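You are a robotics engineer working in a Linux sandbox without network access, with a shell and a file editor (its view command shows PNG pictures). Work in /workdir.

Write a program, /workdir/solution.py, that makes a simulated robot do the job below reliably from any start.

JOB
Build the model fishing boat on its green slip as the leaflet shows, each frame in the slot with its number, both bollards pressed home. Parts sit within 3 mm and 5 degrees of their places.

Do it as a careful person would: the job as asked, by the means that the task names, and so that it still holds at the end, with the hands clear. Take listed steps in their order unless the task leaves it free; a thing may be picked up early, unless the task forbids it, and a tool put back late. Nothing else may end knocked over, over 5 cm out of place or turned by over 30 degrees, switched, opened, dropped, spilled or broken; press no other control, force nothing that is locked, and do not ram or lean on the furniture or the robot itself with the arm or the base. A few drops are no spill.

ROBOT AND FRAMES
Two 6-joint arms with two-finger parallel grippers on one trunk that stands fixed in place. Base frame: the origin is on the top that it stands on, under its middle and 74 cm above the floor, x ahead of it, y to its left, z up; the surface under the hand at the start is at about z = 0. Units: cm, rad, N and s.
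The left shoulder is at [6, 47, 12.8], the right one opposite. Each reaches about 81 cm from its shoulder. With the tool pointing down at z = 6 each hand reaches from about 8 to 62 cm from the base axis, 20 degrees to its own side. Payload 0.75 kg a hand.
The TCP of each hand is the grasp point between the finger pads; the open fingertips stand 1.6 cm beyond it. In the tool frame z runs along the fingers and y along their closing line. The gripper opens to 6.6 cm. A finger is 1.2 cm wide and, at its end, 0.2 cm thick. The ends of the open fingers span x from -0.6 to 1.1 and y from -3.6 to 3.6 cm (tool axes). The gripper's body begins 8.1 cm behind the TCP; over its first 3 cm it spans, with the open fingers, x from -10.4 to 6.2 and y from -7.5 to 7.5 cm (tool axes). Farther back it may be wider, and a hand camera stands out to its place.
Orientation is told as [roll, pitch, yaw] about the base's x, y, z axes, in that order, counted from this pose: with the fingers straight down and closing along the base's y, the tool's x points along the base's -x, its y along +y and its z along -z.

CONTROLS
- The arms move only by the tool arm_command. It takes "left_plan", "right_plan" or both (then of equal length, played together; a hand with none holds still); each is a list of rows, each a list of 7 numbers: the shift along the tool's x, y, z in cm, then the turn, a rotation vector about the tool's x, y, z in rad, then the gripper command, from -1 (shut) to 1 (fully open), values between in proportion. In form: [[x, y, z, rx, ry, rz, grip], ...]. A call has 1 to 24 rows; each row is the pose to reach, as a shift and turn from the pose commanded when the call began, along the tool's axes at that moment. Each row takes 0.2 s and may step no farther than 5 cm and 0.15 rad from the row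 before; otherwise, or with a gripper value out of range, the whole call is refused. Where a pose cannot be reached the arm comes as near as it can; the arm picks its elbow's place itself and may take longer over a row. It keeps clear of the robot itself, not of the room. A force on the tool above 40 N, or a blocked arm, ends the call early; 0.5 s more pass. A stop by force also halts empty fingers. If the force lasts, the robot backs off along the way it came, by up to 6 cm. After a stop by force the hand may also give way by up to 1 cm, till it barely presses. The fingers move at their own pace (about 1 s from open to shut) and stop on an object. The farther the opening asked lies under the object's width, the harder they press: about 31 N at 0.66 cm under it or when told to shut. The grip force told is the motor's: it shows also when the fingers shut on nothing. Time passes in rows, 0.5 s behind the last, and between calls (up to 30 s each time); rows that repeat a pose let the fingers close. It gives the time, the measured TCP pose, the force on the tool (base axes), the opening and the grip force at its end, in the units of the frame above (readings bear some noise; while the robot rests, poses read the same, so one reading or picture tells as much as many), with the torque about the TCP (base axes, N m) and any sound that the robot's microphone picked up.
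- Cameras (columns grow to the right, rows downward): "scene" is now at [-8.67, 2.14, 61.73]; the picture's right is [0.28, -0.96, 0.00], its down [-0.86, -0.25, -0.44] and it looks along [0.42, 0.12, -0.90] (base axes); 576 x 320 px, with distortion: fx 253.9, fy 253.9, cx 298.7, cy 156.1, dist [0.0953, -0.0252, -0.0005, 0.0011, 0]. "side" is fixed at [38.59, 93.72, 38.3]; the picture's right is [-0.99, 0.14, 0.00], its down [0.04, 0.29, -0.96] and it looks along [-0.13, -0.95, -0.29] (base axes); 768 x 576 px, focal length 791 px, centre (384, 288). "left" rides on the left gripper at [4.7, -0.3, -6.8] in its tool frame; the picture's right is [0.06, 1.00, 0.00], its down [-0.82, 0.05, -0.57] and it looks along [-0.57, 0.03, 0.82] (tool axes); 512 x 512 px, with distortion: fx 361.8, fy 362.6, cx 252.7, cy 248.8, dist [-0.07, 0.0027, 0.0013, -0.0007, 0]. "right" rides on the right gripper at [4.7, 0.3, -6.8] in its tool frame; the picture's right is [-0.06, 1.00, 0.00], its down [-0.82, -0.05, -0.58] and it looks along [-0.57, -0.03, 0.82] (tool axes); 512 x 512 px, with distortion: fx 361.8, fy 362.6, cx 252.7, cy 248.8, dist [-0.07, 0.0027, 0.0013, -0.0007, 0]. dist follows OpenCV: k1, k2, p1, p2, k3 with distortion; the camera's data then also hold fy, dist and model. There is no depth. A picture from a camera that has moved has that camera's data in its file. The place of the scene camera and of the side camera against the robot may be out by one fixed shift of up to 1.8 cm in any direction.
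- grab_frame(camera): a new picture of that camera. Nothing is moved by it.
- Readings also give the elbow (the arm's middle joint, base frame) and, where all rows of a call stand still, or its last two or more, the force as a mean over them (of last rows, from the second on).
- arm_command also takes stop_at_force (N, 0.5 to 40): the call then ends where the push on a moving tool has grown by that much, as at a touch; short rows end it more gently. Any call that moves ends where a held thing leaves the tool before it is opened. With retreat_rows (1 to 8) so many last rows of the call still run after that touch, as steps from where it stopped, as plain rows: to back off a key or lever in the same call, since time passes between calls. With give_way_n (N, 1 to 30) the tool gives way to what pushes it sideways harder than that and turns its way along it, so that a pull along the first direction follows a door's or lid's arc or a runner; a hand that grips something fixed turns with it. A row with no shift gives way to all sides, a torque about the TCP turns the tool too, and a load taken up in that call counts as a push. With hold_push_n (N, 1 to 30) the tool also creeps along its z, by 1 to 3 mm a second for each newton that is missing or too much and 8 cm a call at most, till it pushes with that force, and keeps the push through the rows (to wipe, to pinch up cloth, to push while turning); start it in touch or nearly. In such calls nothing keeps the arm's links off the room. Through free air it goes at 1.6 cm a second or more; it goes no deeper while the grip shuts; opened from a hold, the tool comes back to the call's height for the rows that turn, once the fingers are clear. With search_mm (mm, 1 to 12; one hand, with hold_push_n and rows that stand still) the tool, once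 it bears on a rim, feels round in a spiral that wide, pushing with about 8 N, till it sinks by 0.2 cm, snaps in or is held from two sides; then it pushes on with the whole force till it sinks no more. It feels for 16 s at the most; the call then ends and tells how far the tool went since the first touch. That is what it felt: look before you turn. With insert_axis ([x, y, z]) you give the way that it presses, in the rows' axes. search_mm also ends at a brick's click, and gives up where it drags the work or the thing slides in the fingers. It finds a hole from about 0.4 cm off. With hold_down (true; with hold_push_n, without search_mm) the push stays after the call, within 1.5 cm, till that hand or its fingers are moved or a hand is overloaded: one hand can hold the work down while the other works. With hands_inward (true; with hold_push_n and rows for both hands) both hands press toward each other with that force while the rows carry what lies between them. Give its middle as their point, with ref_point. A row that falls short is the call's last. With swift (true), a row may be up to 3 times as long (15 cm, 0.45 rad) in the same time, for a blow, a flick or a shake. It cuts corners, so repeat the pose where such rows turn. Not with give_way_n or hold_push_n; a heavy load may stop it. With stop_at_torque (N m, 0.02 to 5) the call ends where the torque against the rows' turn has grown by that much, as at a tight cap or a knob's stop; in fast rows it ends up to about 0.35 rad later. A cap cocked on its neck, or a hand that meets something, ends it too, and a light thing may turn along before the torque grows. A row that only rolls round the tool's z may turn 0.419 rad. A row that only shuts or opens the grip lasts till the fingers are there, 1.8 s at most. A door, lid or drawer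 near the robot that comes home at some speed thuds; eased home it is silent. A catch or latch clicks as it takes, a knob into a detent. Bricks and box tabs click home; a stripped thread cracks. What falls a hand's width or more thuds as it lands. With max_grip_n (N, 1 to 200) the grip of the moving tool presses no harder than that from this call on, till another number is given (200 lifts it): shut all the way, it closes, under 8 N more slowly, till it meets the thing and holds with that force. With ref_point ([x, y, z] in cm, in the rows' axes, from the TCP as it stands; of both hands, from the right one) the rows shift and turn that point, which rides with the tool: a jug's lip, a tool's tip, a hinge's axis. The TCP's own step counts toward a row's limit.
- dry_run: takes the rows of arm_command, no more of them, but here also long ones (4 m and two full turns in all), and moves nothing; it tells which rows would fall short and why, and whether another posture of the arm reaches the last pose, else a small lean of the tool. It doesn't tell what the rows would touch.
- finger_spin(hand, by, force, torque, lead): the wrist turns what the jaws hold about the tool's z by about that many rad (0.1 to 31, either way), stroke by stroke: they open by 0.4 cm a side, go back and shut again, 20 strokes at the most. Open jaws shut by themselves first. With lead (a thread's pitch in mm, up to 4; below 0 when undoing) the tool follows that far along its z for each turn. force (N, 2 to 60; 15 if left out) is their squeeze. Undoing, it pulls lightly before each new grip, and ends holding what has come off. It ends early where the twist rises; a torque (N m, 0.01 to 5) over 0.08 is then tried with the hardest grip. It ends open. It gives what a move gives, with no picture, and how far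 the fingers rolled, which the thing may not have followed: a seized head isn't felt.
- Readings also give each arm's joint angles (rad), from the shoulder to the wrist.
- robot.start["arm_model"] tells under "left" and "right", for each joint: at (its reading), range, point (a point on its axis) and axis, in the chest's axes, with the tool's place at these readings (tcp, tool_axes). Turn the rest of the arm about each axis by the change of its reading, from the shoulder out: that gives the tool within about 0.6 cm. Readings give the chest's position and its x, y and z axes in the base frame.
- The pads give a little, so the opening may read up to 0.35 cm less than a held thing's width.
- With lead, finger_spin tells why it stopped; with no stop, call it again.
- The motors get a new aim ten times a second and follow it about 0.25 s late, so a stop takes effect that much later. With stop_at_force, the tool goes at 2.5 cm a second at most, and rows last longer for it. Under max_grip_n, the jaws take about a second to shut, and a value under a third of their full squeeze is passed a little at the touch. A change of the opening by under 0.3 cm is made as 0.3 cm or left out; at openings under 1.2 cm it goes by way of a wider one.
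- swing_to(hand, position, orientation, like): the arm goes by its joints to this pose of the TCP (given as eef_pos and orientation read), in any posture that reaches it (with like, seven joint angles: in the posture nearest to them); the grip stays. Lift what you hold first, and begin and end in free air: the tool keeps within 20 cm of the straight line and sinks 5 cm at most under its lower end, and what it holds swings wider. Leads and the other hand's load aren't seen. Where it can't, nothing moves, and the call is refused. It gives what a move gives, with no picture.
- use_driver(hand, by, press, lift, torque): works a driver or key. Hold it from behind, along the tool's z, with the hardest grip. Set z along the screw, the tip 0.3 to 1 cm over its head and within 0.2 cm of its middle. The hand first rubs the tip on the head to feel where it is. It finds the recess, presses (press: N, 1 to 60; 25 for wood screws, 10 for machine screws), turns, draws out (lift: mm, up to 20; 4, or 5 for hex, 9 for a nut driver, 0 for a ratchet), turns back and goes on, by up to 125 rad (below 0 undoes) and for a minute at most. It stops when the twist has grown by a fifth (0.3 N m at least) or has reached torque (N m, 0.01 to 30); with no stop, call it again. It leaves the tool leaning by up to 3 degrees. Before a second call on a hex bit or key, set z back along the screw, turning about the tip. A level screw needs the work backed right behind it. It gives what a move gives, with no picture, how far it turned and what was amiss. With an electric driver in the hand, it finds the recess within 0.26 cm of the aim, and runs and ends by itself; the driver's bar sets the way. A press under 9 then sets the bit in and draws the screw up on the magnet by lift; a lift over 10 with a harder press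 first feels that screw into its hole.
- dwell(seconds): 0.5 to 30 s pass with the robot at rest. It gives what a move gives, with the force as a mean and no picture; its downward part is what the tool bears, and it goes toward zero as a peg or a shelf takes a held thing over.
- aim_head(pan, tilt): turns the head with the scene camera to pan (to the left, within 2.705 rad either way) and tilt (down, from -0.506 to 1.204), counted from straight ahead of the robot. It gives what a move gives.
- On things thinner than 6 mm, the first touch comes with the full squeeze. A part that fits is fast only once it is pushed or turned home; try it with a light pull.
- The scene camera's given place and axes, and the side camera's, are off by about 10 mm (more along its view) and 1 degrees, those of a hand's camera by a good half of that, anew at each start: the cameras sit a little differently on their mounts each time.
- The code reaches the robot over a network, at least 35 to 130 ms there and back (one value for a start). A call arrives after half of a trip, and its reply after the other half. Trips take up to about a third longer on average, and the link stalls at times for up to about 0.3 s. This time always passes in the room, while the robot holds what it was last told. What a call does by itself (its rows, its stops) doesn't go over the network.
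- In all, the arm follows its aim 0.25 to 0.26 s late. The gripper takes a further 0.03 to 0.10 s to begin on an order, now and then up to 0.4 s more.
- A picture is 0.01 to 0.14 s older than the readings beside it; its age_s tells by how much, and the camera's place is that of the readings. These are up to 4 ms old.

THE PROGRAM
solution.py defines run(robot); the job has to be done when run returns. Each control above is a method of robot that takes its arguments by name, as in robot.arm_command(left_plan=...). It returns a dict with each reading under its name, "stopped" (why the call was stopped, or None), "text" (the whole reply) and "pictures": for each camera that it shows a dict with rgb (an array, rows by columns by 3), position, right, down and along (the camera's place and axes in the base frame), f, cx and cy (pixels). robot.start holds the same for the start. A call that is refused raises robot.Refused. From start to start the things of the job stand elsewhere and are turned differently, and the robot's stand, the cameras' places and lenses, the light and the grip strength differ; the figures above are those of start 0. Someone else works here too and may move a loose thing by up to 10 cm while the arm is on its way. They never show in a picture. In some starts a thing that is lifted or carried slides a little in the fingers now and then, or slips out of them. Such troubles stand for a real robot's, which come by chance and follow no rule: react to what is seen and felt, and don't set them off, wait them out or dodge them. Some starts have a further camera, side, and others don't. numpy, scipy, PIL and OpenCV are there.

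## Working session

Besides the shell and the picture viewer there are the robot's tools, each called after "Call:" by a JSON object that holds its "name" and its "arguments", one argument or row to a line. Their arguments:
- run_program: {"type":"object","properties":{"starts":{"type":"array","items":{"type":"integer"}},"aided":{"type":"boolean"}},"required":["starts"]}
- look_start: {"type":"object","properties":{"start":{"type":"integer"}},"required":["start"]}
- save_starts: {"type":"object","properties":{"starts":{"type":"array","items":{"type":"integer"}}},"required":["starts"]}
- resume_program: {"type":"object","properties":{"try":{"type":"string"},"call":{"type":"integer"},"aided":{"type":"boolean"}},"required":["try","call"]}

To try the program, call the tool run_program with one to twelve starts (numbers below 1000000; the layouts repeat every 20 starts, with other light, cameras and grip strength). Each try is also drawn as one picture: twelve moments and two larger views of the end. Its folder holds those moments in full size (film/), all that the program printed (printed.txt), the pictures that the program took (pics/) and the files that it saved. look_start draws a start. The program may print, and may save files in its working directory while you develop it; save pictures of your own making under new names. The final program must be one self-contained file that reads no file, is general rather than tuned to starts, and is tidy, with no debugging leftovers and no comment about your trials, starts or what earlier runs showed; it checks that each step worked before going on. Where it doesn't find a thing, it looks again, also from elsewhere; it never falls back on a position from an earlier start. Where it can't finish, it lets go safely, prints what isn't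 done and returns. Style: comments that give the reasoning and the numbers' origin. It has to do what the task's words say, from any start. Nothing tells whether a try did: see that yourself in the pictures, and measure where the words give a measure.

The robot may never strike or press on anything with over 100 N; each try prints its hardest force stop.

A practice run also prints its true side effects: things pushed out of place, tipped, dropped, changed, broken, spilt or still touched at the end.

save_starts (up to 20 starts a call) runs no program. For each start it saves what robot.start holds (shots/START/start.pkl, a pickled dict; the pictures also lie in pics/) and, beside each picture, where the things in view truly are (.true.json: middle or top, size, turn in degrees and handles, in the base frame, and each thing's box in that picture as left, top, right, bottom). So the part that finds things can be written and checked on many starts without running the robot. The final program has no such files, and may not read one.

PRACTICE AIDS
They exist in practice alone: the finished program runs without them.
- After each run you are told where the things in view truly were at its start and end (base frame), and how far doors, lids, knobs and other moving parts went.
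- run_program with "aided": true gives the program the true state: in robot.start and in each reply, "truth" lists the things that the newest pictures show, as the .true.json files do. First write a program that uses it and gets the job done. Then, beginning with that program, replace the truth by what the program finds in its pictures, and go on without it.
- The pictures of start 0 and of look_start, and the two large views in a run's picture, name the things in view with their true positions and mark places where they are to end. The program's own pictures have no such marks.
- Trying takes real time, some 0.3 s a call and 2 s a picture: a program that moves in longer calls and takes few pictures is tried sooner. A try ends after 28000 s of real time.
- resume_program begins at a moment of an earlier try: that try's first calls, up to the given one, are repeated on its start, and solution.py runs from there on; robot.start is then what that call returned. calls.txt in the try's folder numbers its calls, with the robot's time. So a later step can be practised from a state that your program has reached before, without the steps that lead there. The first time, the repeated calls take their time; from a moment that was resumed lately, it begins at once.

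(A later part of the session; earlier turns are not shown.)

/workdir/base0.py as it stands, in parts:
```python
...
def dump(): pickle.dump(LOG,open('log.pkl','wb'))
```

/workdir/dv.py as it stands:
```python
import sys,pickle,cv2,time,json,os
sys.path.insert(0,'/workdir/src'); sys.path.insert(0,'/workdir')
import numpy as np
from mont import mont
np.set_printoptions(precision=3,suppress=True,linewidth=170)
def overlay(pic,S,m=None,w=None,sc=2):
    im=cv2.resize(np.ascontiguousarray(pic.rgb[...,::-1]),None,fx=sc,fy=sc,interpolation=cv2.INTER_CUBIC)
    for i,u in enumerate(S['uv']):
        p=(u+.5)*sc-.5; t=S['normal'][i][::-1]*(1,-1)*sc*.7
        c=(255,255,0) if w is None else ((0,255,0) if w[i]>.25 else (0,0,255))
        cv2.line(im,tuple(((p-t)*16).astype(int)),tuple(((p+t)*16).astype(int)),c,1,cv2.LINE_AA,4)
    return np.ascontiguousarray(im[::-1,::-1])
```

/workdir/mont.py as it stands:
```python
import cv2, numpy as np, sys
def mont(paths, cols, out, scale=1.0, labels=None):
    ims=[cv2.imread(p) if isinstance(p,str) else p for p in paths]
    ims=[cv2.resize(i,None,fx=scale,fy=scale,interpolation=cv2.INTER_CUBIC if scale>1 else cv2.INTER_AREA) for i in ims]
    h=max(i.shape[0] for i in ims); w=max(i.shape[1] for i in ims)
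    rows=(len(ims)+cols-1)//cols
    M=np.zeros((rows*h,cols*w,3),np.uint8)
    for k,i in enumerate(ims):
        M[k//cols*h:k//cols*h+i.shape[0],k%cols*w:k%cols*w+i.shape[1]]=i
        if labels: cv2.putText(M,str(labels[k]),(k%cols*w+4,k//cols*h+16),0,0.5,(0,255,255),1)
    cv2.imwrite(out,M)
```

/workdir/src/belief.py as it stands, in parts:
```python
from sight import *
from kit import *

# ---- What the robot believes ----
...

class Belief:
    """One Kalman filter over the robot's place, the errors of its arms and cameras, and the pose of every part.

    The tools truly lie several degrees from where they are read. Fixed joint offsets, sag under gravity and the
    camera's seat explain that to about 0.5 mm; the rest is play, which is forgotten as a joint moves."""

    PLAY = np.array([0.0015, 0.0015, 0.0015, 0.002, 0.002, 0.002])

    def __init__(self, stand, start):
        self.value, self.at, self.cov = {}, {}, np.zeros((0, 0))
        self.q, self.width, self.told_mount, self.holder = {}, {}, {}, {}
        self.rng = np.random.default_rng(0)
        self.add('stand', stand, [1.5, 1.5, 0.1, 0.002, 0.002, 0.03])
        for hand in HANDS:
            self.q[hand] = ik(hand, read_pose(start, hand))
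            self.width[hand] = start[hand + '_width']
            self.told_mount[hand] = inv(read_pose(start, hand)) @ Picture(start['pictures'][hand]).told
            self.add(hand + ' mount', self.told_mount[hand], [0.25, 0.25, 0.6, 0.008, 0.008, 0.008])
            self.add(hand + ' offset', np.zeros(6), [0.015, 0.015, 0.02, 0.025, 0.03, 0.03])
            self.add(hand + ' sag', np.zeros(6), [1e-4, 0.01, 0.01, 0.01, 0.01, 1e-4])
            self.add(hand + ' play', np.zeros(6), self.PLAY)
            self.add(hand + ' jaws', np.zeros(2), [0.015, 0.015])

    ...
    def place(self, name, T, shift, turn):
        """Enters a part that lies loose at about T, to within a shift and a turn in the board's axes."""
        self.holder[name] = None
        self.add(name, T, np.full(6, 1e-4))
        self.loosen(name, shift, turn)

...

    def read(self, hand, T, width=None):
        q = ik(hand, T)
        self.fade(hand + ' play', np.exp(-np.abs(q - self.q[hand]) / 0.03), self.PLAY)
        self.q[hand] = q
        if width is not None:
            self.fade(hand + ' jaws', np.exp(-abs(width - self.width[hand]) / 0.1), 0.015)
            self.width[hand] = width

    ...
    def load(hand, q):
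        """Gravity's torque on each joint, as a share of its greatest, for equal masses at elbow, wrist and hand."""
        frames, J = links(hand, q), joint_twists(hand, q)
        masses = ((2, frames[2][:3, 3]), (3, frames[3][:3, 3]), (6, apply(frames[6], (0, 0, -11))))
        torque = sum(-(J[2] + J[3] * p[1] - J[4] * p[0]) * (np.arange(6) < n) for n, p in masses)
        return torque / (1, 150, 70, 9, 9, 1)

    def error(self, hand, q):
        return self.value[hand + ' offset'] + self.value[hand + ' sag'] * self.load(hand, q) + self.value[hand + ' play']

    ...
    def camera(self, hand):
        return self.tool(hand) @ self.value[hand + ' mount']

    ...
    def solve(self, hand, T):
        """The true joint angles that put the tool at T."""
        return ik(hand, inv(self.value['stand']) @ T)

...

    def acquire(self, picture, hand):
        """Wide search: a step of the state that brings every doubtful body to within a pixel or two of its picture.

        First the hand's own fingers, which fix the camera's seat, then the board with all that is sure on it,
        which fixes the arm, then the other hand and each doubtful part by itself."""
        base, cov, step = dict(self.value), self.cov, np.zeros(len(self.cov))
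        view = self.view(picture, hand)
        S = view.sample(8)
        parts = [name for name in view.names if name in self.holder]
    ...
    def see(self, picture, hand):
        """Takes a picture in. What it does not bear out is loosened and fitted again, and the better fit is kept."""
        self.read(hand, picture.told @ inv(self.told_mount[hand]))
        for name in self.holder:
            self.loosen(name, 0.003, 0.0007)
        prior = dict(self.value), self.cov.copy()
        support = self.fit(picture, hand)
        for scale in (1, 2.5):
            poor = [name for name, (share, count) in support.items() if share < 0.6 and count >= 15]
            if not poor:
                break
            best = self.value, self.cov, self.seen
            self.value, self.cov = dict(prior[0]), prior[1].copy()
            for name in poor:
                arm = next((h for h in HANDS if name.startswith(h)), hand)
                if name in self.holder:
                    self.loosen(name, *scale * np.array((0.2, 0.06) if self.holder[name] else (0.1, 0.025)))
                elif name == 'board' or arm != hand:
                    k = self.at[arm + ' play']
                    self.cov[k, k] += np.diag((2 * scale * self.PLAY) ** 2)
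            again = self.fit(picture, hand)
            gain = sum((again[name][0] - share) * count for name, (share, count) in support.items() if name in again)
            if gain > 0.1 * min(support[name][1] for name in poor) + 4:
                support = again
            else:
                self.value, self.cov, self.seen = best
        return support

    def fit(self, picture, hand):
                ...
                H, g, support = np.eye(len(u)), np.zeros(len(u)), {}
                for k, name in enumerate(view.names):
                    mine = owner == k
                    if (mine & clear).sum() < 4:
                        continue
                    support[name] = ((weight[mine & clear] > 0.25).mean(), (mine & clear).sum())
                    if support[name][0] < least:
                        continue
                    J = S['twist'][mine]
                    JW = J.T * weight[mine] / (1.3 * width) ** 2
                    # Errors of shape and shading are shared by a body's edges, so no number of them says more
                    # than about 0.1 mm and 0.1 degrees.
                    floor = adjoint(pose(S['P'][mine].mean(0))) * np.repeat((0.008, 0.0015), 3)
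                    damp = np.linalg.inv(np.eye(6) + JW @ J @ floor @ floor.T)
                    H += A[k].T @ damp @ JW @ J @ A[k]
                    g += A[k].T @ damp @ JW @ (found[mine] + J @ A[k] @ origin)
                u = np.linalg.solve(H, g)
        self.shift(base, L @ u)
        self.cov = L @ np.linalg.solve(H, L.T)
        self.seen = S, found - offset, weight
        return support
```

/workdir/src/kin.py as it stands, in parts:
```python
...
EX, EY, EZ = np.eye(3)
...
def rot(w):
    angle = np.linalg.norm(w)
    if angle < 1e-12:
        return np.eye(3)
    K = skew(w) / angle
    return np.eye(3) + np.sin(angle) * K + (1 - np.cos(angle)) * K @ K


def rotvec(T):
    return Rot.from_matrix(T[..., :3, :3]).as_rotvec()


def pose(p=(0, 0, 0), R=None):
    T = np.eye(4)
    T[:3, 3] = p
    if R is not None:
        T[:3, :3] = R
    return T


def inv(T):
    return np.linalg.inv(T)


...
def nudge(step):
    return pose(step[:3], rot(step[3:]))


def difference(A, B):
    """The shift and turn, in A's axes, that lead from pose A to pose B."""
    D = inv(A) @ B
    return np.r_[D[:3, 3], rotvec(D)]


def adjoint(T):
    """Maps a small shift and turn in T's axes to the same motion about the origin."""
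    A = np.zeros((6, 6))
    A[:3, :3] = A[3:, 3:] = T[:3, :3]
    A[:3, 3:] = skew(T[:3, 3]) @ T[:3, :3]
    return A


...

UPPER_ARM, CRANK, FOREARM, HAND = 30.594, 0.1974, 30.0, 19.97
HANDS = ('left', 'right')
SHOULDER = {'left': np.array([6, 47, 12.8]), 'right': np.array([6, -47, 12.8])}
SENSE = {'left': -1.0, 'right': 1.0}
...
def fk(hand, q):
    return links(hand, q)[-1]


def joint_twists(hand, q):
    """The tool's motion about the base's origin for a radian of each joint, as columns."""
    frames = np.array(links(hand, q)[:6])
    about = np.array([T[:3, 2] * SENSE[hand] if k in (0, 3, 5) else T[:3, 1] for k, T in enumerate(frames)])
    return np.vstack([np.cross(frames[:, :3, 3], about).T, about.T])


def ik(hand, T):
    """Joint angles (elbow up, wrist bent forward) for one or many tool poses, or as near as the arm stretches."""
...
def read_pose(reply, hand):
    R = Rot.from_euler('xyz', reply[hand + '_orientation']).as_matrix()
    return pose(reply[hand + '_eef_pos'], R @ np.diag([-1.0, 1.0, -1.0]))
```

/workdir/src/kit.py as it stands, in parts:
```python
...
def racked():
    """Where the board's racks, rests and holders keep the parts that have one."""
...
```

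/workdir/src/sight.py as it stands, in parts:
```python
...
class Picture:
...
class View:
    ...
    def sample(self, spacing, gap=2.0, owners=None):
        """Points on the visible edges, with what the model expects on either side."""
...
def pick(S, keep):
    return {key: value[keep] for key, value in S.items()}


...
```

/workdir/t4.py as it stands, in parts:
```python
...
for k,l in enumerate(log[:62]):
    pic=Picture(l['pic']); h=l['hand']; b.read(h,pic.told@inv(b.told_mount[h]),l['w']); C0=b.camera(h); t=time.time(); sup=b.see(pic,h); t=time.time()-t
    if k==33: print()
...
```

View /workdir/v/a.png

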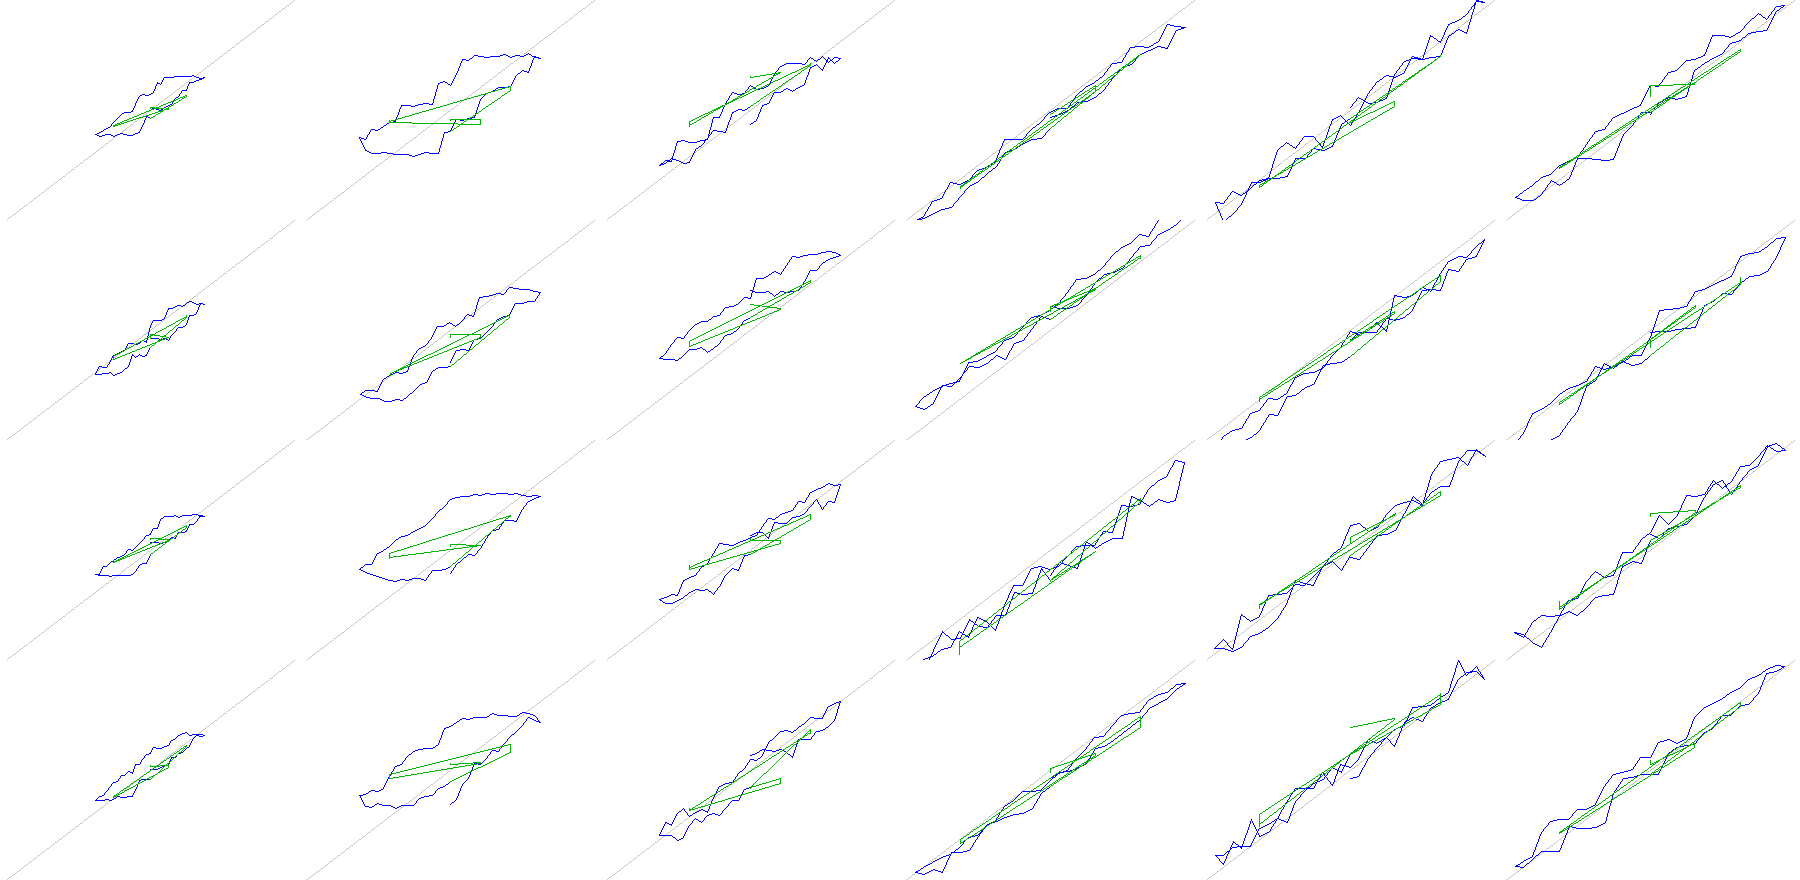

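```bash
cd /workdir && cat > t6.py <<'E'
from dv import *
from belief import *
f='runs/006_start5/log.pkl'
for h,q0,seq in pickle.load(open(f,'rb'))[:1]:
    for s in seq[8:40]:
        print(((s[1]-q0)*1e3).round(0)[[0,1]],((s[2]-q0)*1e3).round(1),((ik(h,s[3])-s[2])*1e3).round(1),((s[3][:3,3]-fk(h,s[2])[:3,3])*10).round(1))
E
python t6.py
```

```text
[10. 16.] [ 6.  12.4  7.5 19.  24.6 25. ] [-0.4 -2.5  2.1 -0.6 -2.6 -0.6] [ 0.2 -0.2  0.5]
[11. 18.] [ 8.  12.4  9.5 21.  24.6 27. ] [ 0.4 -2.5  1.8 -1.3 -1.8  2. ] [ 0.  -0.1  0.6]
[12. 20.] [ 8.  12.4 16.5 24.  24.6 29. ] [ 0.4 -2.1  1.9 -0.  -1.1  1.3] [-0.3 -0.2  0.4]
[13. 22.] [11.  17.4 16.5 26.  34.6 32. ] [ 0.8 -2.3  3.2 -0.3 -2.5  1.1] [-0.4 -0.2  0.1]
[14. 24.] [13.  18.4 16.5 28.  34.6 32. ] [-0.9 -1.1  0.9 -0.2  0.5  2.1] [ 0.3 -0.5  0.3]
[16. 26.] [13.  18.4 19.5 28.  34.6 34. ] [-0.3 -2.3  3.5 -1.3 -1.2  0.7] [ 0.1 -0.7  0. ]
[17. 28.] [13.  24.4 19.5 37.  46.6 41. ] [ 0.2 -1.2  0.7 -2.2  1.4  1.7] [ 0.2 -0.6  0.3]
[18. 30.] [15.  24.4 19.5 37.  46.6 44. ] [-1.  -2.2  3.  -1.1  0.4  1.3] [ 0.3 -1.   0.1]
[17. 28.] [15.  25.4 19.5 37.  48.6 44. ] [-1.1 -2.5  3.4 -0.5 -1.4  1. ] [ 0.3 -0.8  0.2]
[16. 26.] [15.  25.4 19.5 37.  39.6 39. ] [-0.9 -0.6  1.4  0.3  1.9  0.4] [ 0.  -0.8 -0.1]
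[14. 24.] [15.  25.4 19.5 31.  39.6 39. ] [-0.2 -2.2  3.6 -1.4 -0.8  3. ] [ 0.  -0.8 -0. ]
[13. 22.] [15.  25.4 19.5 28.  36.6 37. ] [-0.3 -1.6  1.7 -0.7  0.6  1.2] [ 0.  -0.6  0.2]
[12. 20.] [15.  25.4 19.5 28.  31.6 34. ] [-0.6 -2.7  3.4 -0.3 -2.1 -0. ] [ 0.1 -0.5  0.2]
[11. 18.] [15.  25.4 17.5 28.  31.6 30. ] [-0.4 -1.3  2.3 -0.9  0.6  1.3] [ 0.  -0.8 -0.1]
[10. 16.] [15.  25.4 17.5 21.  22.6 30. ] [-0.3 -2.1  2.9 -0.4 -0.5  2.4] [-0.  -0.7  0.1]
[ 8. 14.] [15.  25.4 17.5 21.  24.6 30. ] [-0.3 -2.1  2.7 -0.8 -1.3  2.4] [ 0.1 -0.5  0.2]
[ 7. 12.] [15.  25.4 17.5 16.  17.6 22. ] [-0.9 -2.5  3.  -0.9 -1.3  1.6] [ 0.3 -0.7  0.3]
[ 6. 10.] [15.  24.4 17.5 12.  13.6 20. ] [-0.9 -1.1  1.5  0.1  0.4  2. ] [ 0.2 -0.6  0.1]
[5. 8.] [15.  24.4 14.5 10.  13.6 20. ] [-0.7 -0.9  1.  -0.4  1.5  1.6] [ 0.1 -0.7  0.1]
[4. 6.] [11.  24.4  7.5  5.  13.6 16. ] [ 0.1 -2.7  3.   1.1 -1.8  1. ] [-0.4 -0.3  0.3]
[2. 4.] [11.  24.4  7.5  2.   8.6 15. ] [ 0.7 -2.4  1.7 -1.2 -1.3  1.3] [-0.2 -0.1  0.6]
[1. 2.] [ 8.  17.4  7.5  2.  -0.4 11. ] [-0.4 -1.9  1.3 -1.3 -0.5 -0.6] [ 0.3 -0.4  0.5]
[0. 0.] [ 6.  13.4  7.5  0.  -3.4  9. ] [ 0.5 -2.5  3.3 -1.1 -3.3  1.6] [-0.1 -0.1  0.2]
[-1. -2.] [ 6.  13.4  5.5 -5.  -1.4  1. ] [ 0.3 -0.9  1.5 -0.6 -0.8  0.9] [-0.1 -0.2 -0. ]
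[-2. -4.] [ 6.  12.4  5.5 -7.  -3.4 -1. ] [ 0.8 -1.   1.1 -1.5 -0.8  1.7] [-0.1 -0.1  0.1]
[-4. -6.] [  6.    5.4   4.5 -12.  -14.4  -1. ] [ 0.  -2.8  3.3 -0.8 -1.7 -0.6] [-0.1 -0.5  0.3]
[-5. -8.] [  2.    5.4   0.5 -12.  -10.4  -5. ] [ 0.2 -2.4  2.4 -0.8 -1.2  1.5] [-0.1 -0.4  0.4]
[ -6. -10.] [ -1.    5.4  -4.5 -12.  -10.4  -8. ] [ 0.4 -3.   1.3 -1.  -1.3 -0.4] [-0.  -0.1  1. ]
[ -7. -12.] [ -1.    5.4  -6.5 -23.  -15.4 -10. ] [-0.3 -3.9  3.5  0.4 -1.2  0.8] [-0.2 -0.7  0.8]
[ -8. -14.] [ -1.    5.4 -15.5 -23.  -14.4 -17. ] [-0.3 -3.4  2.8 -1.8  0.2  1.9] [ 0.1 -0.9  0.7]
[-10. -16.] [ -3.    3.4 -15.5 -26.  -17.4 -20. ] [ 1.2 -1.6  2.2 -0.1 -0.1 -0.6] [-0.7 -0.3  0.1]
[-11. -18.] [ -5.   -3.6 -15.5 -30.  -29.4 -24. ] [ 1.1 -1.5  1.4 -0.9 -0.5  1.4] [-0.4 -0.1  0.3]
```

```bash
cd /workdir && cat > solution.py <<'E'
import sys,pickle; sys.path.insert(0,'/workdir/src')
from kin import *
DOWN=np.diag([-1.,1,-1])
class A:
    def __init__(s,r,h): s.r=r; s.h=h
    def swing(s,T):
        s.last=s.r.swing_to(hand=s.h,position=T[:3,3].tolist(),orientation=Rot.from_matrix(T[:3,:3]@DOWN).as_euler('xyz').tolist(),like=np.insert(ik(s.h,T),2,0).tolist()); s.T=T; print(s.last['text'][:200])
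    def rows(s,Ts):
        s.last=s.r.arm_command(**{s.h+'_plan':[difference(s.T,T).tolist()+[1] for T in Ts]}); s.T=Ts[-1]
    def q(s): return np.delete(s.last[s.h+'_joint angles'],2)
def run(robot):
    rng=np.random.default_rng(0); out=[]
    L=A(robot,'left'); R=A(robot,'right'); L.swing(pose([25,45,25],DOWN)); R.swing(pose([25,-45,25],DOWN))
    for a,T0 in ((R,pose([25,-5,17],DOWN)),(R,pose([26,10,17],rot(EX*0.7)@rot(EZ*1.57)@DOWN)),(L,pose([24,-5,17],rot(EY*-.6)@DOWN))):
        a.swing(T0); q0=ik(a.h,T0)
        for mode in ('1','3','10','dither','fastdither','wrist','wrist2'):
            seq=[]
            for k in range(7):
                T=pose(rng.uniform(-.1,.1,3))@T0
                if mode in '1 3 10':
                    n=int(mode); a.rows([pose([0,0,1.5])@T]*3+[pose([0,0,1.5*(1-(i+1)/n)])@T for i in range(n)])
                elif mode=='dither':
                    q=ik(a.h,T); a.rows([fk(a.h,q+(-1)**(i//2)*(1-(i//2)/11)*np.array([.009,.022,.012,.008,.008,.008])) for i in range(24)])
                elif mode=='fastdither':
                    q=ik(a.h,T); a.rows([fk(a.h,q+(-1)**i*(1-i/23)*1.3*np.array([.009,.022,.012,.008,.008,.008])) for i in range(24)])
                else:
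                    q=q0+np.r_[0,0,0,rng.uniform(-.005,.005,3)]; T=fk(a.h,q); b=np.r_[0,0,0,1,1,1]
                    if mode=='wrist': a.rows([fk(a.h,q+b*.02)]*2+[fk(a.h,q+b*.01),fk(a.h,q+b*.005),T])
                    else: a.rows([fk(a.h,q+b*(-1)**i*.012*(1-i/11)) for i in range(12)])
                q1=a.q(); a.last=robot.dwell(seconds=2); seq.append((ik(a.h,T),q1,a.q()))
            out.append((a.h,mode,np.array(seq)))
        a.swing(pose([25,-45*SENSE[a.h],25],DOWN))
    pickle.dump(out,open('log.pkl','wb'))
E
cat > t6.py <<'E'
from dv import *
from belief import *
for h,mode,s in pickle.load(open(sys.argv[1],'rb')):
    J=adjoint(pose(-fk(h,s[0,0])[:3,3]))@joint_twists(h,s[0,0]); lag=(s[:,0]-s[:,1])[1:]; l2=(s[:,0]-s[:,2])[1:]
    print(h[0],mode.ljust(10),'lag',(lag.mean(0)*1e3).round(1),'sd',(lag.std(0)*1e3).round(1),'tip',((lag@J[:3].T).std(0)*10).round(2),'later',((l2@J[:3].T).std(0)*10).round(2),'creep',(np.abs((l2-lag)@J[:3].T).mean(0)*10).round(1))
E
```

```text
(no output)
```

Call:
{"name": "run_program", "arguments": {
  "starts": [5]
}}

```text
start 5: the program crashed; ended at 444 s after 160 calls; force stops 0; side effects: none; picture: runs/007_start5/film.png
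truly, at the start (base frame, cm): boat keel middle [46.3, -0.1, 5.4], turned -90.0 degrees; red dot frame middle [25.7, 33.5, 3.5], turned 0.0 degrees; orange dot frame middle [41.3, 33.5, 3.5], turned 0.0 degrees; yellow dot frame middle [30.9, 33.5, 3.5], turned 0.0 degrees; green dot frame middle [46.5, 33.5, 3.5], turned 0.0 degrees; blue dot frame middle [36.1, 33.5, 3.5], turned 0.0 degrees; purple dot frame middle [20.5, 33.5, 3.5], turned 0.0 degrees; deck stringer middle [35.5, 20.8, 2.2], turned 0.0 degrees; deck stringer middle [35.5, 24.4, 2.2], turned 0.0 degrees; boat deck middle [36.7, 0.0, 2.7], turned -90.0 degrees; white wheelhouse middle [45.0, -22.7, 3.0], turned -99.0 degrees; wheelhouse roof middle [48.4, -39.5, 1.5], turned 132.0 degrees; hatch cover middle [34.5, -27.7, 1.8], turned 140.0 degrees; boat funnel middle [28.4, -37.5, 3.8], turned -1.0 degrees; tall mast middle [25.0, -22.5, 7.2], turned -90.0 degrees; short mast middle [25.0, -27.5, 5.4], turned -90.0 degrees
truly, at the end (base frame, cm): boat keel middle [46.3, -0.1, 5.4], turned -90.0 degrees; red dot frame middle [25.7, 33.5, 3.5], turned 0.0 degrees; orange dot frame middle [41.3, 33.5, 3.5], turned 0.0 degrees; yellow dot frame middle [30.9, 33.5, 3.5], turned 0.0 degrees; green dot frame middle [46.5, 33.5, 3.5], turned 0.0 degrees; blue dot frame middle [36.1, 33.5, 3.5], turned 0.0 degrees; purple dot frame middle [20.5, 33.5, 3.5], turned 0.0 degrees; deck stringer middle [35.5, 20.8, 2.2], turned 0.0 degrees; deck stringer middle [35.5, 24.4, 2.2], turned 0.0 degrees; boat deck middle [36.7, 0.0, 2.7], turned -90.0 degrees; white wheelhouse middle [45.0, -22.7, 3.0], turned -99.0 degrees; wheelhouse roof middle [48.4, -39.5, 1.5], turned 132.0 degrees; hatch cover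 middle [34.5, -27.7, 1.8], turned 140.0 degrees; boat funnel middle [28.4, -37.5, 3.8], turned -1.0 degrees; tall mast middle [25.0, -22.5, 7.2], turned -90.0 degrees; short mast middle [25.0, -27.5, 5.4], turned -90.0 degrees
t: 1.7
left_eef_pos: [25.12, 44.88, 24.78]
left_orientation: [0.002, 0.01, 0.0]
left_contact_force: [3.2, -2.2, 4.3]
left_moment: [0.06, -0.08, 0.06]
left_width: 6.59
left_finger_force: 0.1
left_joint
t: 3.7
left_eef_pos: [25.06, 44.9, 24.72]
left_orientation: [0.0, 0.012, -0.002]
left_contact_force: [3.4, -2.7, 2.3]
left_moment: [0.02, -0.02, 0.06]
left_width: 6.59
left_finger_force: 0.0
left_join
t: 5.6
left_eef_pos: [25.04, 44.91, 24.7]
left_orientation: [0.0, 0.014, 0.0]
left_contact_force: [3.3, -2.0, 3.7]
left_moment: [0.03, -0.01, 0.09]
left_width: 6.59
left_finger_force: 0.0
left_joint a
t: 287.0
left_eef_pos: [24.89, 45.03, 24.65]
left_orientation: [0.0, 0.014, 0.0]
left_contact_force: [0.0, -0.1, 0.5]
left_moment: [0.0, 0.03, 0.03]
left_width: 6.59
left_finger_force: 0.1
left_joint 
t: 289.0
left_eef_pos: [24.89, 45.04, 24.65]
left_orientation: [0.0, 0.014, 0.0]
left_contact_force: [0.7, 0.4, -0.2]
left_moment: [0.01, 0.0, 0.01]
left_width: 6.59
left_finger_force: 0.1
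left_joint 
Traceback (most recent call last):
  File "solution.py", line 25, in run
    q=ik(a.h,T); a.rows([fk(a.h,q+(-1)**i*(1-i/23)*1.3*np.array([.009,.022,.012,.008,.008,.008])) for i in range(24)])
                 ~~~~~~^^^^^^^^^^^^^^^^^^^^^^^^^^^^^^^^^^^^^^^^^^^^^^^^^^^^^^^^^^^^^^^^^^^^^^^^^^^^^^^^^^^^^^^^^^^^^^^
  File "solution.py", line 9, in rows
    s.last=s.r.arm_command(**{s.h+'_plan':[difference(s.T,T).tolist()+[1] for T in Ts]}); s.T=Ts[-1]
           ~~~~~~~~~~~~~~~^^^^^^^^^^^^^^^^^^^^^^^^^^^^^^^^^^^^^^^^^^^^^^^^^^^^^^^^^^^^^^
Refused: row 2 steps farther than a row can; nothing moved
```

```bash
cd /workdir && sed -i 's/(1-i\/23)\*1.3\*/(1-i\/23)*/; s/(-1)\*\*(i\/\/2)\*(1-(i\/\/2)\/11)\*np.array/(-1)**(i\/\/2)*(1-(i\/\/2)\/11)*.9*np.array/; s/; print(s.last\[.text.\]\[:200\])//; s/\[.009,.022,.012,.008,.008,.008\]/[.009,.022,-.012,.008,.008,.008]/g' solution.py && grep -n dither solution.py
```

```text
16:        for mode in ('1','3','10','dither','fastdither','wrist','wrist2'):
22:                elif mode=='dither':
24:                elif mode=='fastdither':
```

Call:
{"name": "run_program", "arguments": {
  "starts": [5]
}}

```text
start 5: the program ran to its end; ended at 854 s after 302 calls; force stops 0; side effects: none; picture: runs/008_start5/film.png
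truly, at the start (base frame, cm): boat keel middle [46.3, -0.1, 5.4], turned -90.0 degrees; red dot frame middle [25.7, 33.5, 3.5], turned 0.0 degrees; orange dot frame middle [41.3, 33.5, 3.5], turned 0.0 degrees; yellow dot frame middle [30.9, 33.5, 3.5], turned 0.0 degrees; green dot frame middle [46.5, 33.5, 3.5], turned 0.0 degrees; blue dot frame middle [36.1, 33.5, 3.5], turned 0.0 degrees; purple dot frame middle [20.5, 33.5, 3.5], turned 0.0 degrees; deck stringer middle [35.5, 20.8, 2.2], turned 0.0 degrees; deck stringer middle [35.5, 24.4, 2.2], turned 0.0 degrees; boat deck middle [36.7, 0.0, 2.7], turned -90.0 degrees; white wheelhouse middle [45.0, -22.7, 3.0], turned -99.0 degrees; wheelhouse roof middle [48.4, -39.5, 1.5], turned 132.0 degrees; hatch cover middle [34.5, -27.7, 1.8], turned 140.0 degrees; boat funnel middle [28.4, -37.5, 3.8], turned -1.0 degrees; tall mast middle [25.0, -22.5, 7.2], turned -90.0 degrees; short mast middle [25.0, -27.5, 5.4], turned -90.0 degrees
truly, at the end (base frame, cm): boat keel middle [46.3, -0.1, 5.4], turned -90.0 degrees; red dot frame middle [25.7, 33.5, 3.5], turned 0.0 degrees; orange dot frame middle [41.3, 33.5, 3.5], turned 0.0 degrees; yellow dot frame middle [30.9, 33.5, 3.5], turned 0.0 degrees; green dot frame middle [46.5, 33.5, 3.5], turned 0.0 degrees; blue dot frame middle [36.1, 33.5, 3.5], turned 0.0 degrees; purple dot frame middle [20.5, 33.5, 3.5], turned 0.0 degrees; deck stringer middle [35.5, 20.8, 2.2], turned 0.0 degrees; deck stringer middle [35.5, 24.4, 2.2], turned 0.0 degrees; boat deck middle [36.7, 0.0, 2.7], turned -90.0 degrees; white wheelhouse middle [45.0, -22.7, 3.0], turned -99.0 degrees; wheelhouse roof middle [48.4, -39.5, 1.5], turned 132.0 degrees; hatch cover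 middle [34.5, -27.7, 1.8], turned 140.0 degrees; boat funnel middle [28.4, -37.5, 3.8], turned -1.0 degrees; tall mast middle [25.0, -22.5, 7.2], turned -90.0 degrees; short mast middle [25.0, -27.5, 5.4], turned -90.0 degrees
```

```bash
cd /workdir && python t6.py runs/008_start5/log.pkl
```

```text
r 1          lag [  1.2 -14.5   4.3   0.   -4.    3.2] sd [1.6 3.3 3.2 0.  2.7 1.6] tip [0.62 0.52 2.18] later [0.66 0.56 2.08] creep [0.1 0.3 1.3]
r 3          lag [ -0.1 -15.3  -0.7  -0.   -1.9   1.5] sd [0.3 1.2 1.9 0.  1.  0.7] tip [0.21 0.28 0.63] later [0.28 0.36 1.  ] creep [0.2 0.2 0.5]
r 10         lag [ -1.  -16.6  -2.1   2.   -2.5   1. ] sd [1.6 1.5 2.5 0.  0.9 1.6] tip [0.8  0.21 1.15] later [0.78 0.21 0.97] creep [0.1 0.3 0.3]
r dither     lag [ -0.3 -19.2  -9.1  -1.7  -0.6   1.9] sd [0.8 1.4 1.6 0.7 2.3 1. ] tip [0.49 0.61 0.77] later [0.42 0.48 0.86] creep [0.1 0.2 0.2]
r fastdither lag [  0.4 -20.   -8.5  -0.3   0.1   2.6] sd [1.4 1.4 1.9 0.7 1.3 1.5] tip [0.79 0.38 0.45] later [0.79 0.29 0.39] creep [0.  0.1 0.2]
r wrist      lag [  1.  -20.2  -6.6  -1.9  -3.8  -4.7] sd [0.  0.  0.  1.5 2.8 2.7] tip [0.29 0.55 0.  ] later [0.12 0.56 0.34] creep [0.1 0.3 0.2]
r wrist2     lag [  1.  -18.2  -5.6  -1.9  -1.9   0.7] sd [0.  0.  1.  1.  2.7 0.9] tip [0.27 0.59 0.3 ] later [0.25 0.49 0.15] creep [0.  0.1 0.1]
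r 1          lag [ -0.4 -16.9   6.6   9.7 -13.7 -11. ] sd [2.  1.5 5.2 1.7 2.7 2.6] tip [0.82 0.89 2.65] later [0.72 0.7  2.31] creep [0.6 0.4 0.9]
r 3          lag [ -0.3 -18.3   4.    8.  -11.2 -10.4] sd [0.8 2.7 2.4 1.3 1.6 1.7] tip [0.6  0.45 1.31] later [0.5  0.4  1.29] creep [0.1 0.2 0.6]
r 10         lag [  0.6 -17.6   5.2   8.7 -11.6 -10.4] sd [1.3 1.2 1.9 0.8 1.2 1. ] tip [0.8  0.32 0.87] later [0.8  0.29 1.27] creep [0.1 0.3 0.9]
r dither     lag [  0.9 -23.9  -6.4   2.8  -2.9  -0.3] sd [0.8 1.4 3.  3.2 3.9 3.3] tip [0.4  0.58 0.59] later [0.41 0.46 0.43] creep [0.  0.1 0.2]
r fastdither lag [  0.4 -24.4  -6.9   2.2  -6.    0.2] sd [1.9 1.1 1.8 1.9 2.8 1.2] tip [1.17 0.42 0.48] later [0.76 0.33 0.55] creep [0.4 0.1 0.2]
r wrist      lag [  0.3 -21.9  -7.2  -0.8  -9.3  -2.4] sd [0.  0.  1.8 2.8 3.7 2.8] tip [0.64 0.76 1.08] later [0.46 0.63 0.91] creep [0.4 0.2 0.3]
r wrist2     lag [  0.3 -21.9  -5.    0.7  -6.6   2.6] sd [0.  0.  0.9 2.5 2.1 2.4] tip [0.32 0.27 0.28] later [0.32 0.27 0.28] creep [0. 0. 0.]
l 1          lag [ -1.2 -17.1  -0.8  -8.3  -3.4   4.3] sd [0.9 2.8 3.7 0.1 2.4 1.5] tip [0.46 0.32 0.98] later [0.46 0.37 1.09] creep [0.  0.1 0.9]
l 3          lag [ -0.4 -17.9  -0.4  -6.2  -2.6   5.2] sd [1.5 3.8 2.8 0.1 1.2 1.2] tip [0.71 0.62 1.73] later [0.72 0.62 1.49] creep [0.  0.2 0.4]
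l 10         lag [  0.2 -20.1   0.7  -6.3  -2.2   5.9] sd [0.8 1.6 2.2 0.1 1.5 1.1] tip [0.42 0.15 1.06] later [0.41 0.28 1.22] creep [0.  0.2 0.5]
l dither     lag [ -1.3 -25.9  -8.2  -5.5  -0.2   0.2] sd [0.9 1.9 4.5 1.7 5.3 2.9] tip [0.49 0.66 1.69] later [0.45 0.57 1.9 ] creep [0.1 0.2 0.4]
l fastdither lag [ -0.2 -24.1  -5.9  -5.4  -1.9   0.7] sd [0.7 2.4 3.9 1.  2.6 1.2] tip [0.3  0.43 0.63] later [0.29 0.43 0.57] creep [0.  0.1 0.3]
l wrist      lag [ -0.8 -23.6  -5.   -8.4  -2.4  -1.4] sd [0.  0.7 1.2 0.9 2.9 1.2] tip [0.16 0.58 0.63] later [0.24 0.5  0.64] creep [0.2 0.2 0.3]
l wrist2     lag [ -0.8 -22.3  -6.4  -6.1  -1.3   2.3] sd [0.  0.  1.5 0.9 3.3 1.2] tip [0.17 0.61 0.49] later [0.17 0.5  0.67] creep [0.  0.1 0.2]
```

```bash
cd /workdir && python - <<'E'
s=open('src/belief.py').read()
s=s.replace('''from sight import *
from kit import *
''','''import copy
from scipy.linalg import block_diag
from sight import *
from kit import *
''')
s=s.replace('''                    J = S['twist'][mine]
                    JW = J.T * weight[mine] / (1.3 * width) ** 2
                    # Errors of shape and shading are shared by a body's edges, so no number of them says more
                    # than about 0.1 mm and 0.1 degrees.
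                    floor = adjoint(pose(S['P'][mine].mean(0))) * np.repeat((0.008, 0.0015), 3)
                    damp = np.linalg.inv(np.eye(6) + JW @ J @ floor @ floor.T)
                    H += A[k].T @ damp @ JW @ J @ A[k]
                    g += A[k].T @ damp @ JW @ (found[mine] + J @ A[k] @ origin)
''','''                    J, W = S['twist'][mine], weigh(pick(S, mine), weight[mine] / (1.3 * width) ** 2)
                    H += A[k].T @ W @ J @ A[k]
                    g += A[k].T @ W @ (found[mine] + J @ A[k] @ origin)
''')
s=s.replace('''class Belief:''','''def weigh(S, weight):
    """The weighted transpose of one body's edge samples, for least squares.

    Errors of shape and shading are shared by a body's edges, so no number of them says more than about 0.1 mm
    and 0.1 degrees."""
    W = S['twist'].T * weight
    floor = adjoint(pose(S['P'].mean(0))) * np.repeat((0.008, 0.0015), 3)
    return np.linalg.solve(np.eye(6) + W @ S['twist'] @ floor @ floor.T, W)


class Belief:''')
s=s.replace('''    def read(self, hand, T, width=None):
        q = ik(hand, T)
        self.fade''','''    def copy(self):
        twin = copy.copy(self)
        for name in ('value', 'at', 'cov', 'q', 'width', 'holder'):
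            setattr(twin, name, getattr(self, name).copy())
        return twin

    def read(self, hand, q, width=None):
        self.fade''')
s=s.replace('''        self.read(hand, picture.told @ inv(self.told_mount[hand]))
''','''        self.read(hand, ik(hand, picture.told @ inv(self.told_mount[hand])))
''')
s=s.replace('''    def acquire(self, picture, hand):''','''    def foresee(self, picture, hand, q):
        """The belief as it would be after a picture from joint angles q that showed just what is expected."""
        twin = self.copy()
        twin.read(hand, q - self.error(hand, q))
        view = twin.view(picture, hand)
        S = view.sample(8)
        contrast = (np.abs(S['expect']).max(1) / 0.5).clip(0, 1) ** 2
        seen = np.flatnonzero(np.bincount(S['owner'], contrast, len(view.names)) > 3)
        if len(seen):
            M = block_diag(*(weigh(pick(S, mine), 0.5 * contrast[mine]) @ S['twist'][mine]
                             for mine in S['owner'] == seen[:, None]))
            A = np.concatenate(view.twists[seen])
            AP = A @ twin.cov
            twin.cov -= AP.T @ np.linalg.solve(np.eye(len(M)) + M @ AP @ A.T, M @ AP)
        return twin

    def acquire(self, picture, hand):''')
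s=s.replace('''            self.told_mount[hand] = inv(read_pose(start, hand)) @ Picture(start['pictures'][hand]).told
''','''            self.told_mount[hand] = inv(read_pose(start, hand)) @ Picture(start['pictures'][hand]).told
''')
open('src/belief.py','w').write(s)
E
sed -i 's/b.read(h,pic.told@inv(b.told_mount\[h\]),l/b.read(h,ik(h,pic.told@inv(b.told_mount[h])),l/' t4.py
python - <<'E'
import sys; sys.path.insert(0,'/workdir')
from dv import *
from belief import *
for h in HANDS:
    X=[];Q=[]
    for k in range(20):
        st=pickle.load(open(f'/workdir/shots/{k}/start.pkl','rb')); M=inv(read_pose(st,h))@Picture(st['pictures'][h]).told
        X.append(np.r_[M[:3,3],rotvec(M)]); Q.append(ik(h,read_pose(st,h))-np.delete(st[h+'_joint angles'],2))
    print(h,np.mean(X,0).round(4),np.std(X,0).round(4),np.mean(Q,0)*1e3,np.std(Q,0)*1e3)
print(st['arm_model']['left'])
E
```

```text
left [ 4.7   -0.293 -6.871 -0.49  -0.461  1.46 ] [0.052 0.049 0.014 0.001 0.001 0.001] [-0.232 -2.472  3.045 -0.923 -1.252  0.821] [0.739 1.632 3.083 0.724 1.957 0.816]
right [ 4.685  0.286 -6.832 -0.469 -0.498  1.574] [0.071 0.074 0.028 0.001 0.001 0.001] [ 0.026 -1.125  1.638 -0.523 -0.375  0.6  ] [0.631 0.629 0.971 0.709 1.057 1.09 ]
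{'at': [0.87895, 0.17034, 0.0, 1.18805, 0.00052, 1.80519, 0.87389], 'range': [[-3.05433, 3.05433], [-1.81514, 1.22173], [0.0, 0.0], [0.03491, 3.10669], [-3.05433, 3.05433], [-1.8326, 2.19911], [-3.05433, 3.05433]], 'point': [[6.0, 47.0, -4.8], [6.0, 47.0, 0.0], [6.0, 47.0, 0.0], [12.99, 38.57, 28.56], [25.46, 23.51, 32.78], [31.69, 15.98, 34.89], [31.54, 16.16, 24.41]], 'axis': [[0.0, 0.0, -1.0], [0.7701, 0.6379, 0.0], [0.0, 0.0, 0.0], [0.7701, 0.6379, 0.0], [-0.6236, 0.7528, -0.2109], [0.7702, 0.6379, -0.0005], [0.0144, -0.0167, 0.9998]], 'slides': [False, False, False, False, False, False, False], 'tcp': [31.41, 16.32, 14.92], 'tool_axes': [[-0.9999, 0.0042, 0.0137], [0.0045, 0.9999, 0.0166], [-0.0136, 0.0167, -0.9998]]}
```

```bash
cd /workdir && python - <<'E'
import sys; sys.path.insert(0,'/workdir')
from dv import *
from belief import *
import kin
from scipy.optimize import least_squares
D={h:[] for h in HANDS}
for k in range(20):
    st=pickle.load(open(f'/workdir/shots/{k}/start.pkl','rb'))
    for h in HANDS: D[h].append((np.delete(st[h+'_joint angles'],2),read_pose(st,h),Picture(st['pictures'][h]).told))
for f in ('003','004'):
    for l in pickle.load(open(f'runs/{f}_start5/log.pkl','rb')): D[l['hand']].append((l['q'],l['T'],Picture(l['pic']).told))
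for h in HANDS:
    def res(p):
        kin.SHOULDER[h]=np.array([6,-47*SENSE[h],12.8])+p[:3]; kin.UPPER_ARM=30.594+p[3]; kin.CRANK=.1974+p[4]/30; kin.HAND=19.97+p[5]; kin.FOREARM=30+p[6]
        return np.concatenate([difference(kin.fk(h,q),T)*(1,1,1,20,20,20) for q,T,C in D[h]])
    r=least_squares(res,np.zeros(7)); print(h,len(D[h]),r.x,r.fun.reshape(-1,6).std(0),res(np.zeros(7)).reshape(-1,6).std(0)); res(r.x)
    for nm,f in (('joints',lambda q,T:kin.fk(h,q)),('pose',lambda q,T:T)):
        M=np.array([inv(f(q,T))@C for q,T,C in D[h]]); X=np.c_[M[:,:3,3],rotvec(M)*100]
        print(nm,np.median(X,0),'start sd',X[:20].std(0),'later',X[20:].std(0))
E
```

```text
left 72 [ 0.005  0.007  0.017 -0.011 -0.046  0.014  0.006] [0.028 0.022 0.034 0.019 0.023 0.024] [0.031 0.036 0.035 0.019 0.023 0.024]
joints [  4.729  -0.313  -6.868 -49.035 -46.168 145.84 ] start sd [0.056 0.045 0.03  0.144 0.145 0.132] later [0.045 0.034 0.033 0.105 0.109 0.106]
pose [  4.731  -0.307  -6.872 -48.955 -46.128 145.926] start sd [0.052 0.049 0.014 0.128 0.125 0.099] later [0.033 0.034 0.02  0.097 0.088 0.078]
right 73 [ 0.003 -0.005  0.018 -0.008 -0.023  0.01  -0.011] [0.025 0.024 0.027 0.02  0.021 0.023] [0.028 0.032 0.03  0.02  0.021 0.023]
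joints [  4.754   0.241  -6.835 -46.922 -49.831 157.523] start sd [0.082 0.079 0.027 0.152 0.104 0.11 ] later [0.039 0.052 0.029 0.112 0.101 0.091]
pose [  4.743   0.234  -6.843 -46.886 -49.705 157.44 ] start sd [0.071 0.074 0.028 0.126 0.135 0.097] later [0.034 0.049 0.022 0.091 0.083 0.064]
```

```bash
cd /workdir && sed -i 's/30.594, 0.1974, 30.0, 19.97/30.585, 0.1963, 30.0, 19.98/; s/47, 12.8\]/47, 12.82]/g' src/kin.py && cat > t4.py <<'E'
import os; os.environ['OMP_NUM_THREADS']='1'; os.environ['OPENBLAS_NUM_THREADS']='1'
from dv import *
from belief import *
log=pickle.load(open('runs/003_start5/log.pkl','rb')); st=pickle.load(open('shots/5/start.pkl','rb')); P=pickle.load(open('v/dfit.pkl','rb'))
for mode in ('told','joints'):
  b=Belief(pose([-22.2,0.7,0],rot(EZ*.02)),st); D=[]
  for n,T in racked().items(): b.place(n,T,[.1,.1,.01],.015)
  for n in ('wheelhouse','roof','hatch','funnel'): b.place(n,P[n]@nudge(np.array([.3,-.3,0,0,0,.1])),[.5,.5,.1],[.03,.03,.1])
  for k,l in enumerate(log[:62]):
    pic=Picture(l['pic']); h=l['hand']
    if mode=='joints': pic.told=fk(h,l['q'])@b.told_mount[h]
    b.read(h,ik(h,pic.told@inv(b.told_mount[h])),l['w']); C0=b.camera(h); sup=b.see(pic,h)
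    A=pose([0,0,10]); d=difference(C0@A,b.camera(h)@A); D.append(np.r_[d[:3]*10,d[3:]*1e3])
  D=np.abs(np.array(D)); print(mode,np.median(D[6:],0),np.percentile(D[6:],85,axis=0))
E
python t4.py
```

```text
told [0.341 0.307 0.31  0.692 0.667 0.533] [0.914 0.83  0.736 1.493 1.78  1.211]
joints [0.299 0.373 0.322 0.946 0.8   0.922] [0.764 0.698 0.673 2.3   1.7   1.76 ]
```

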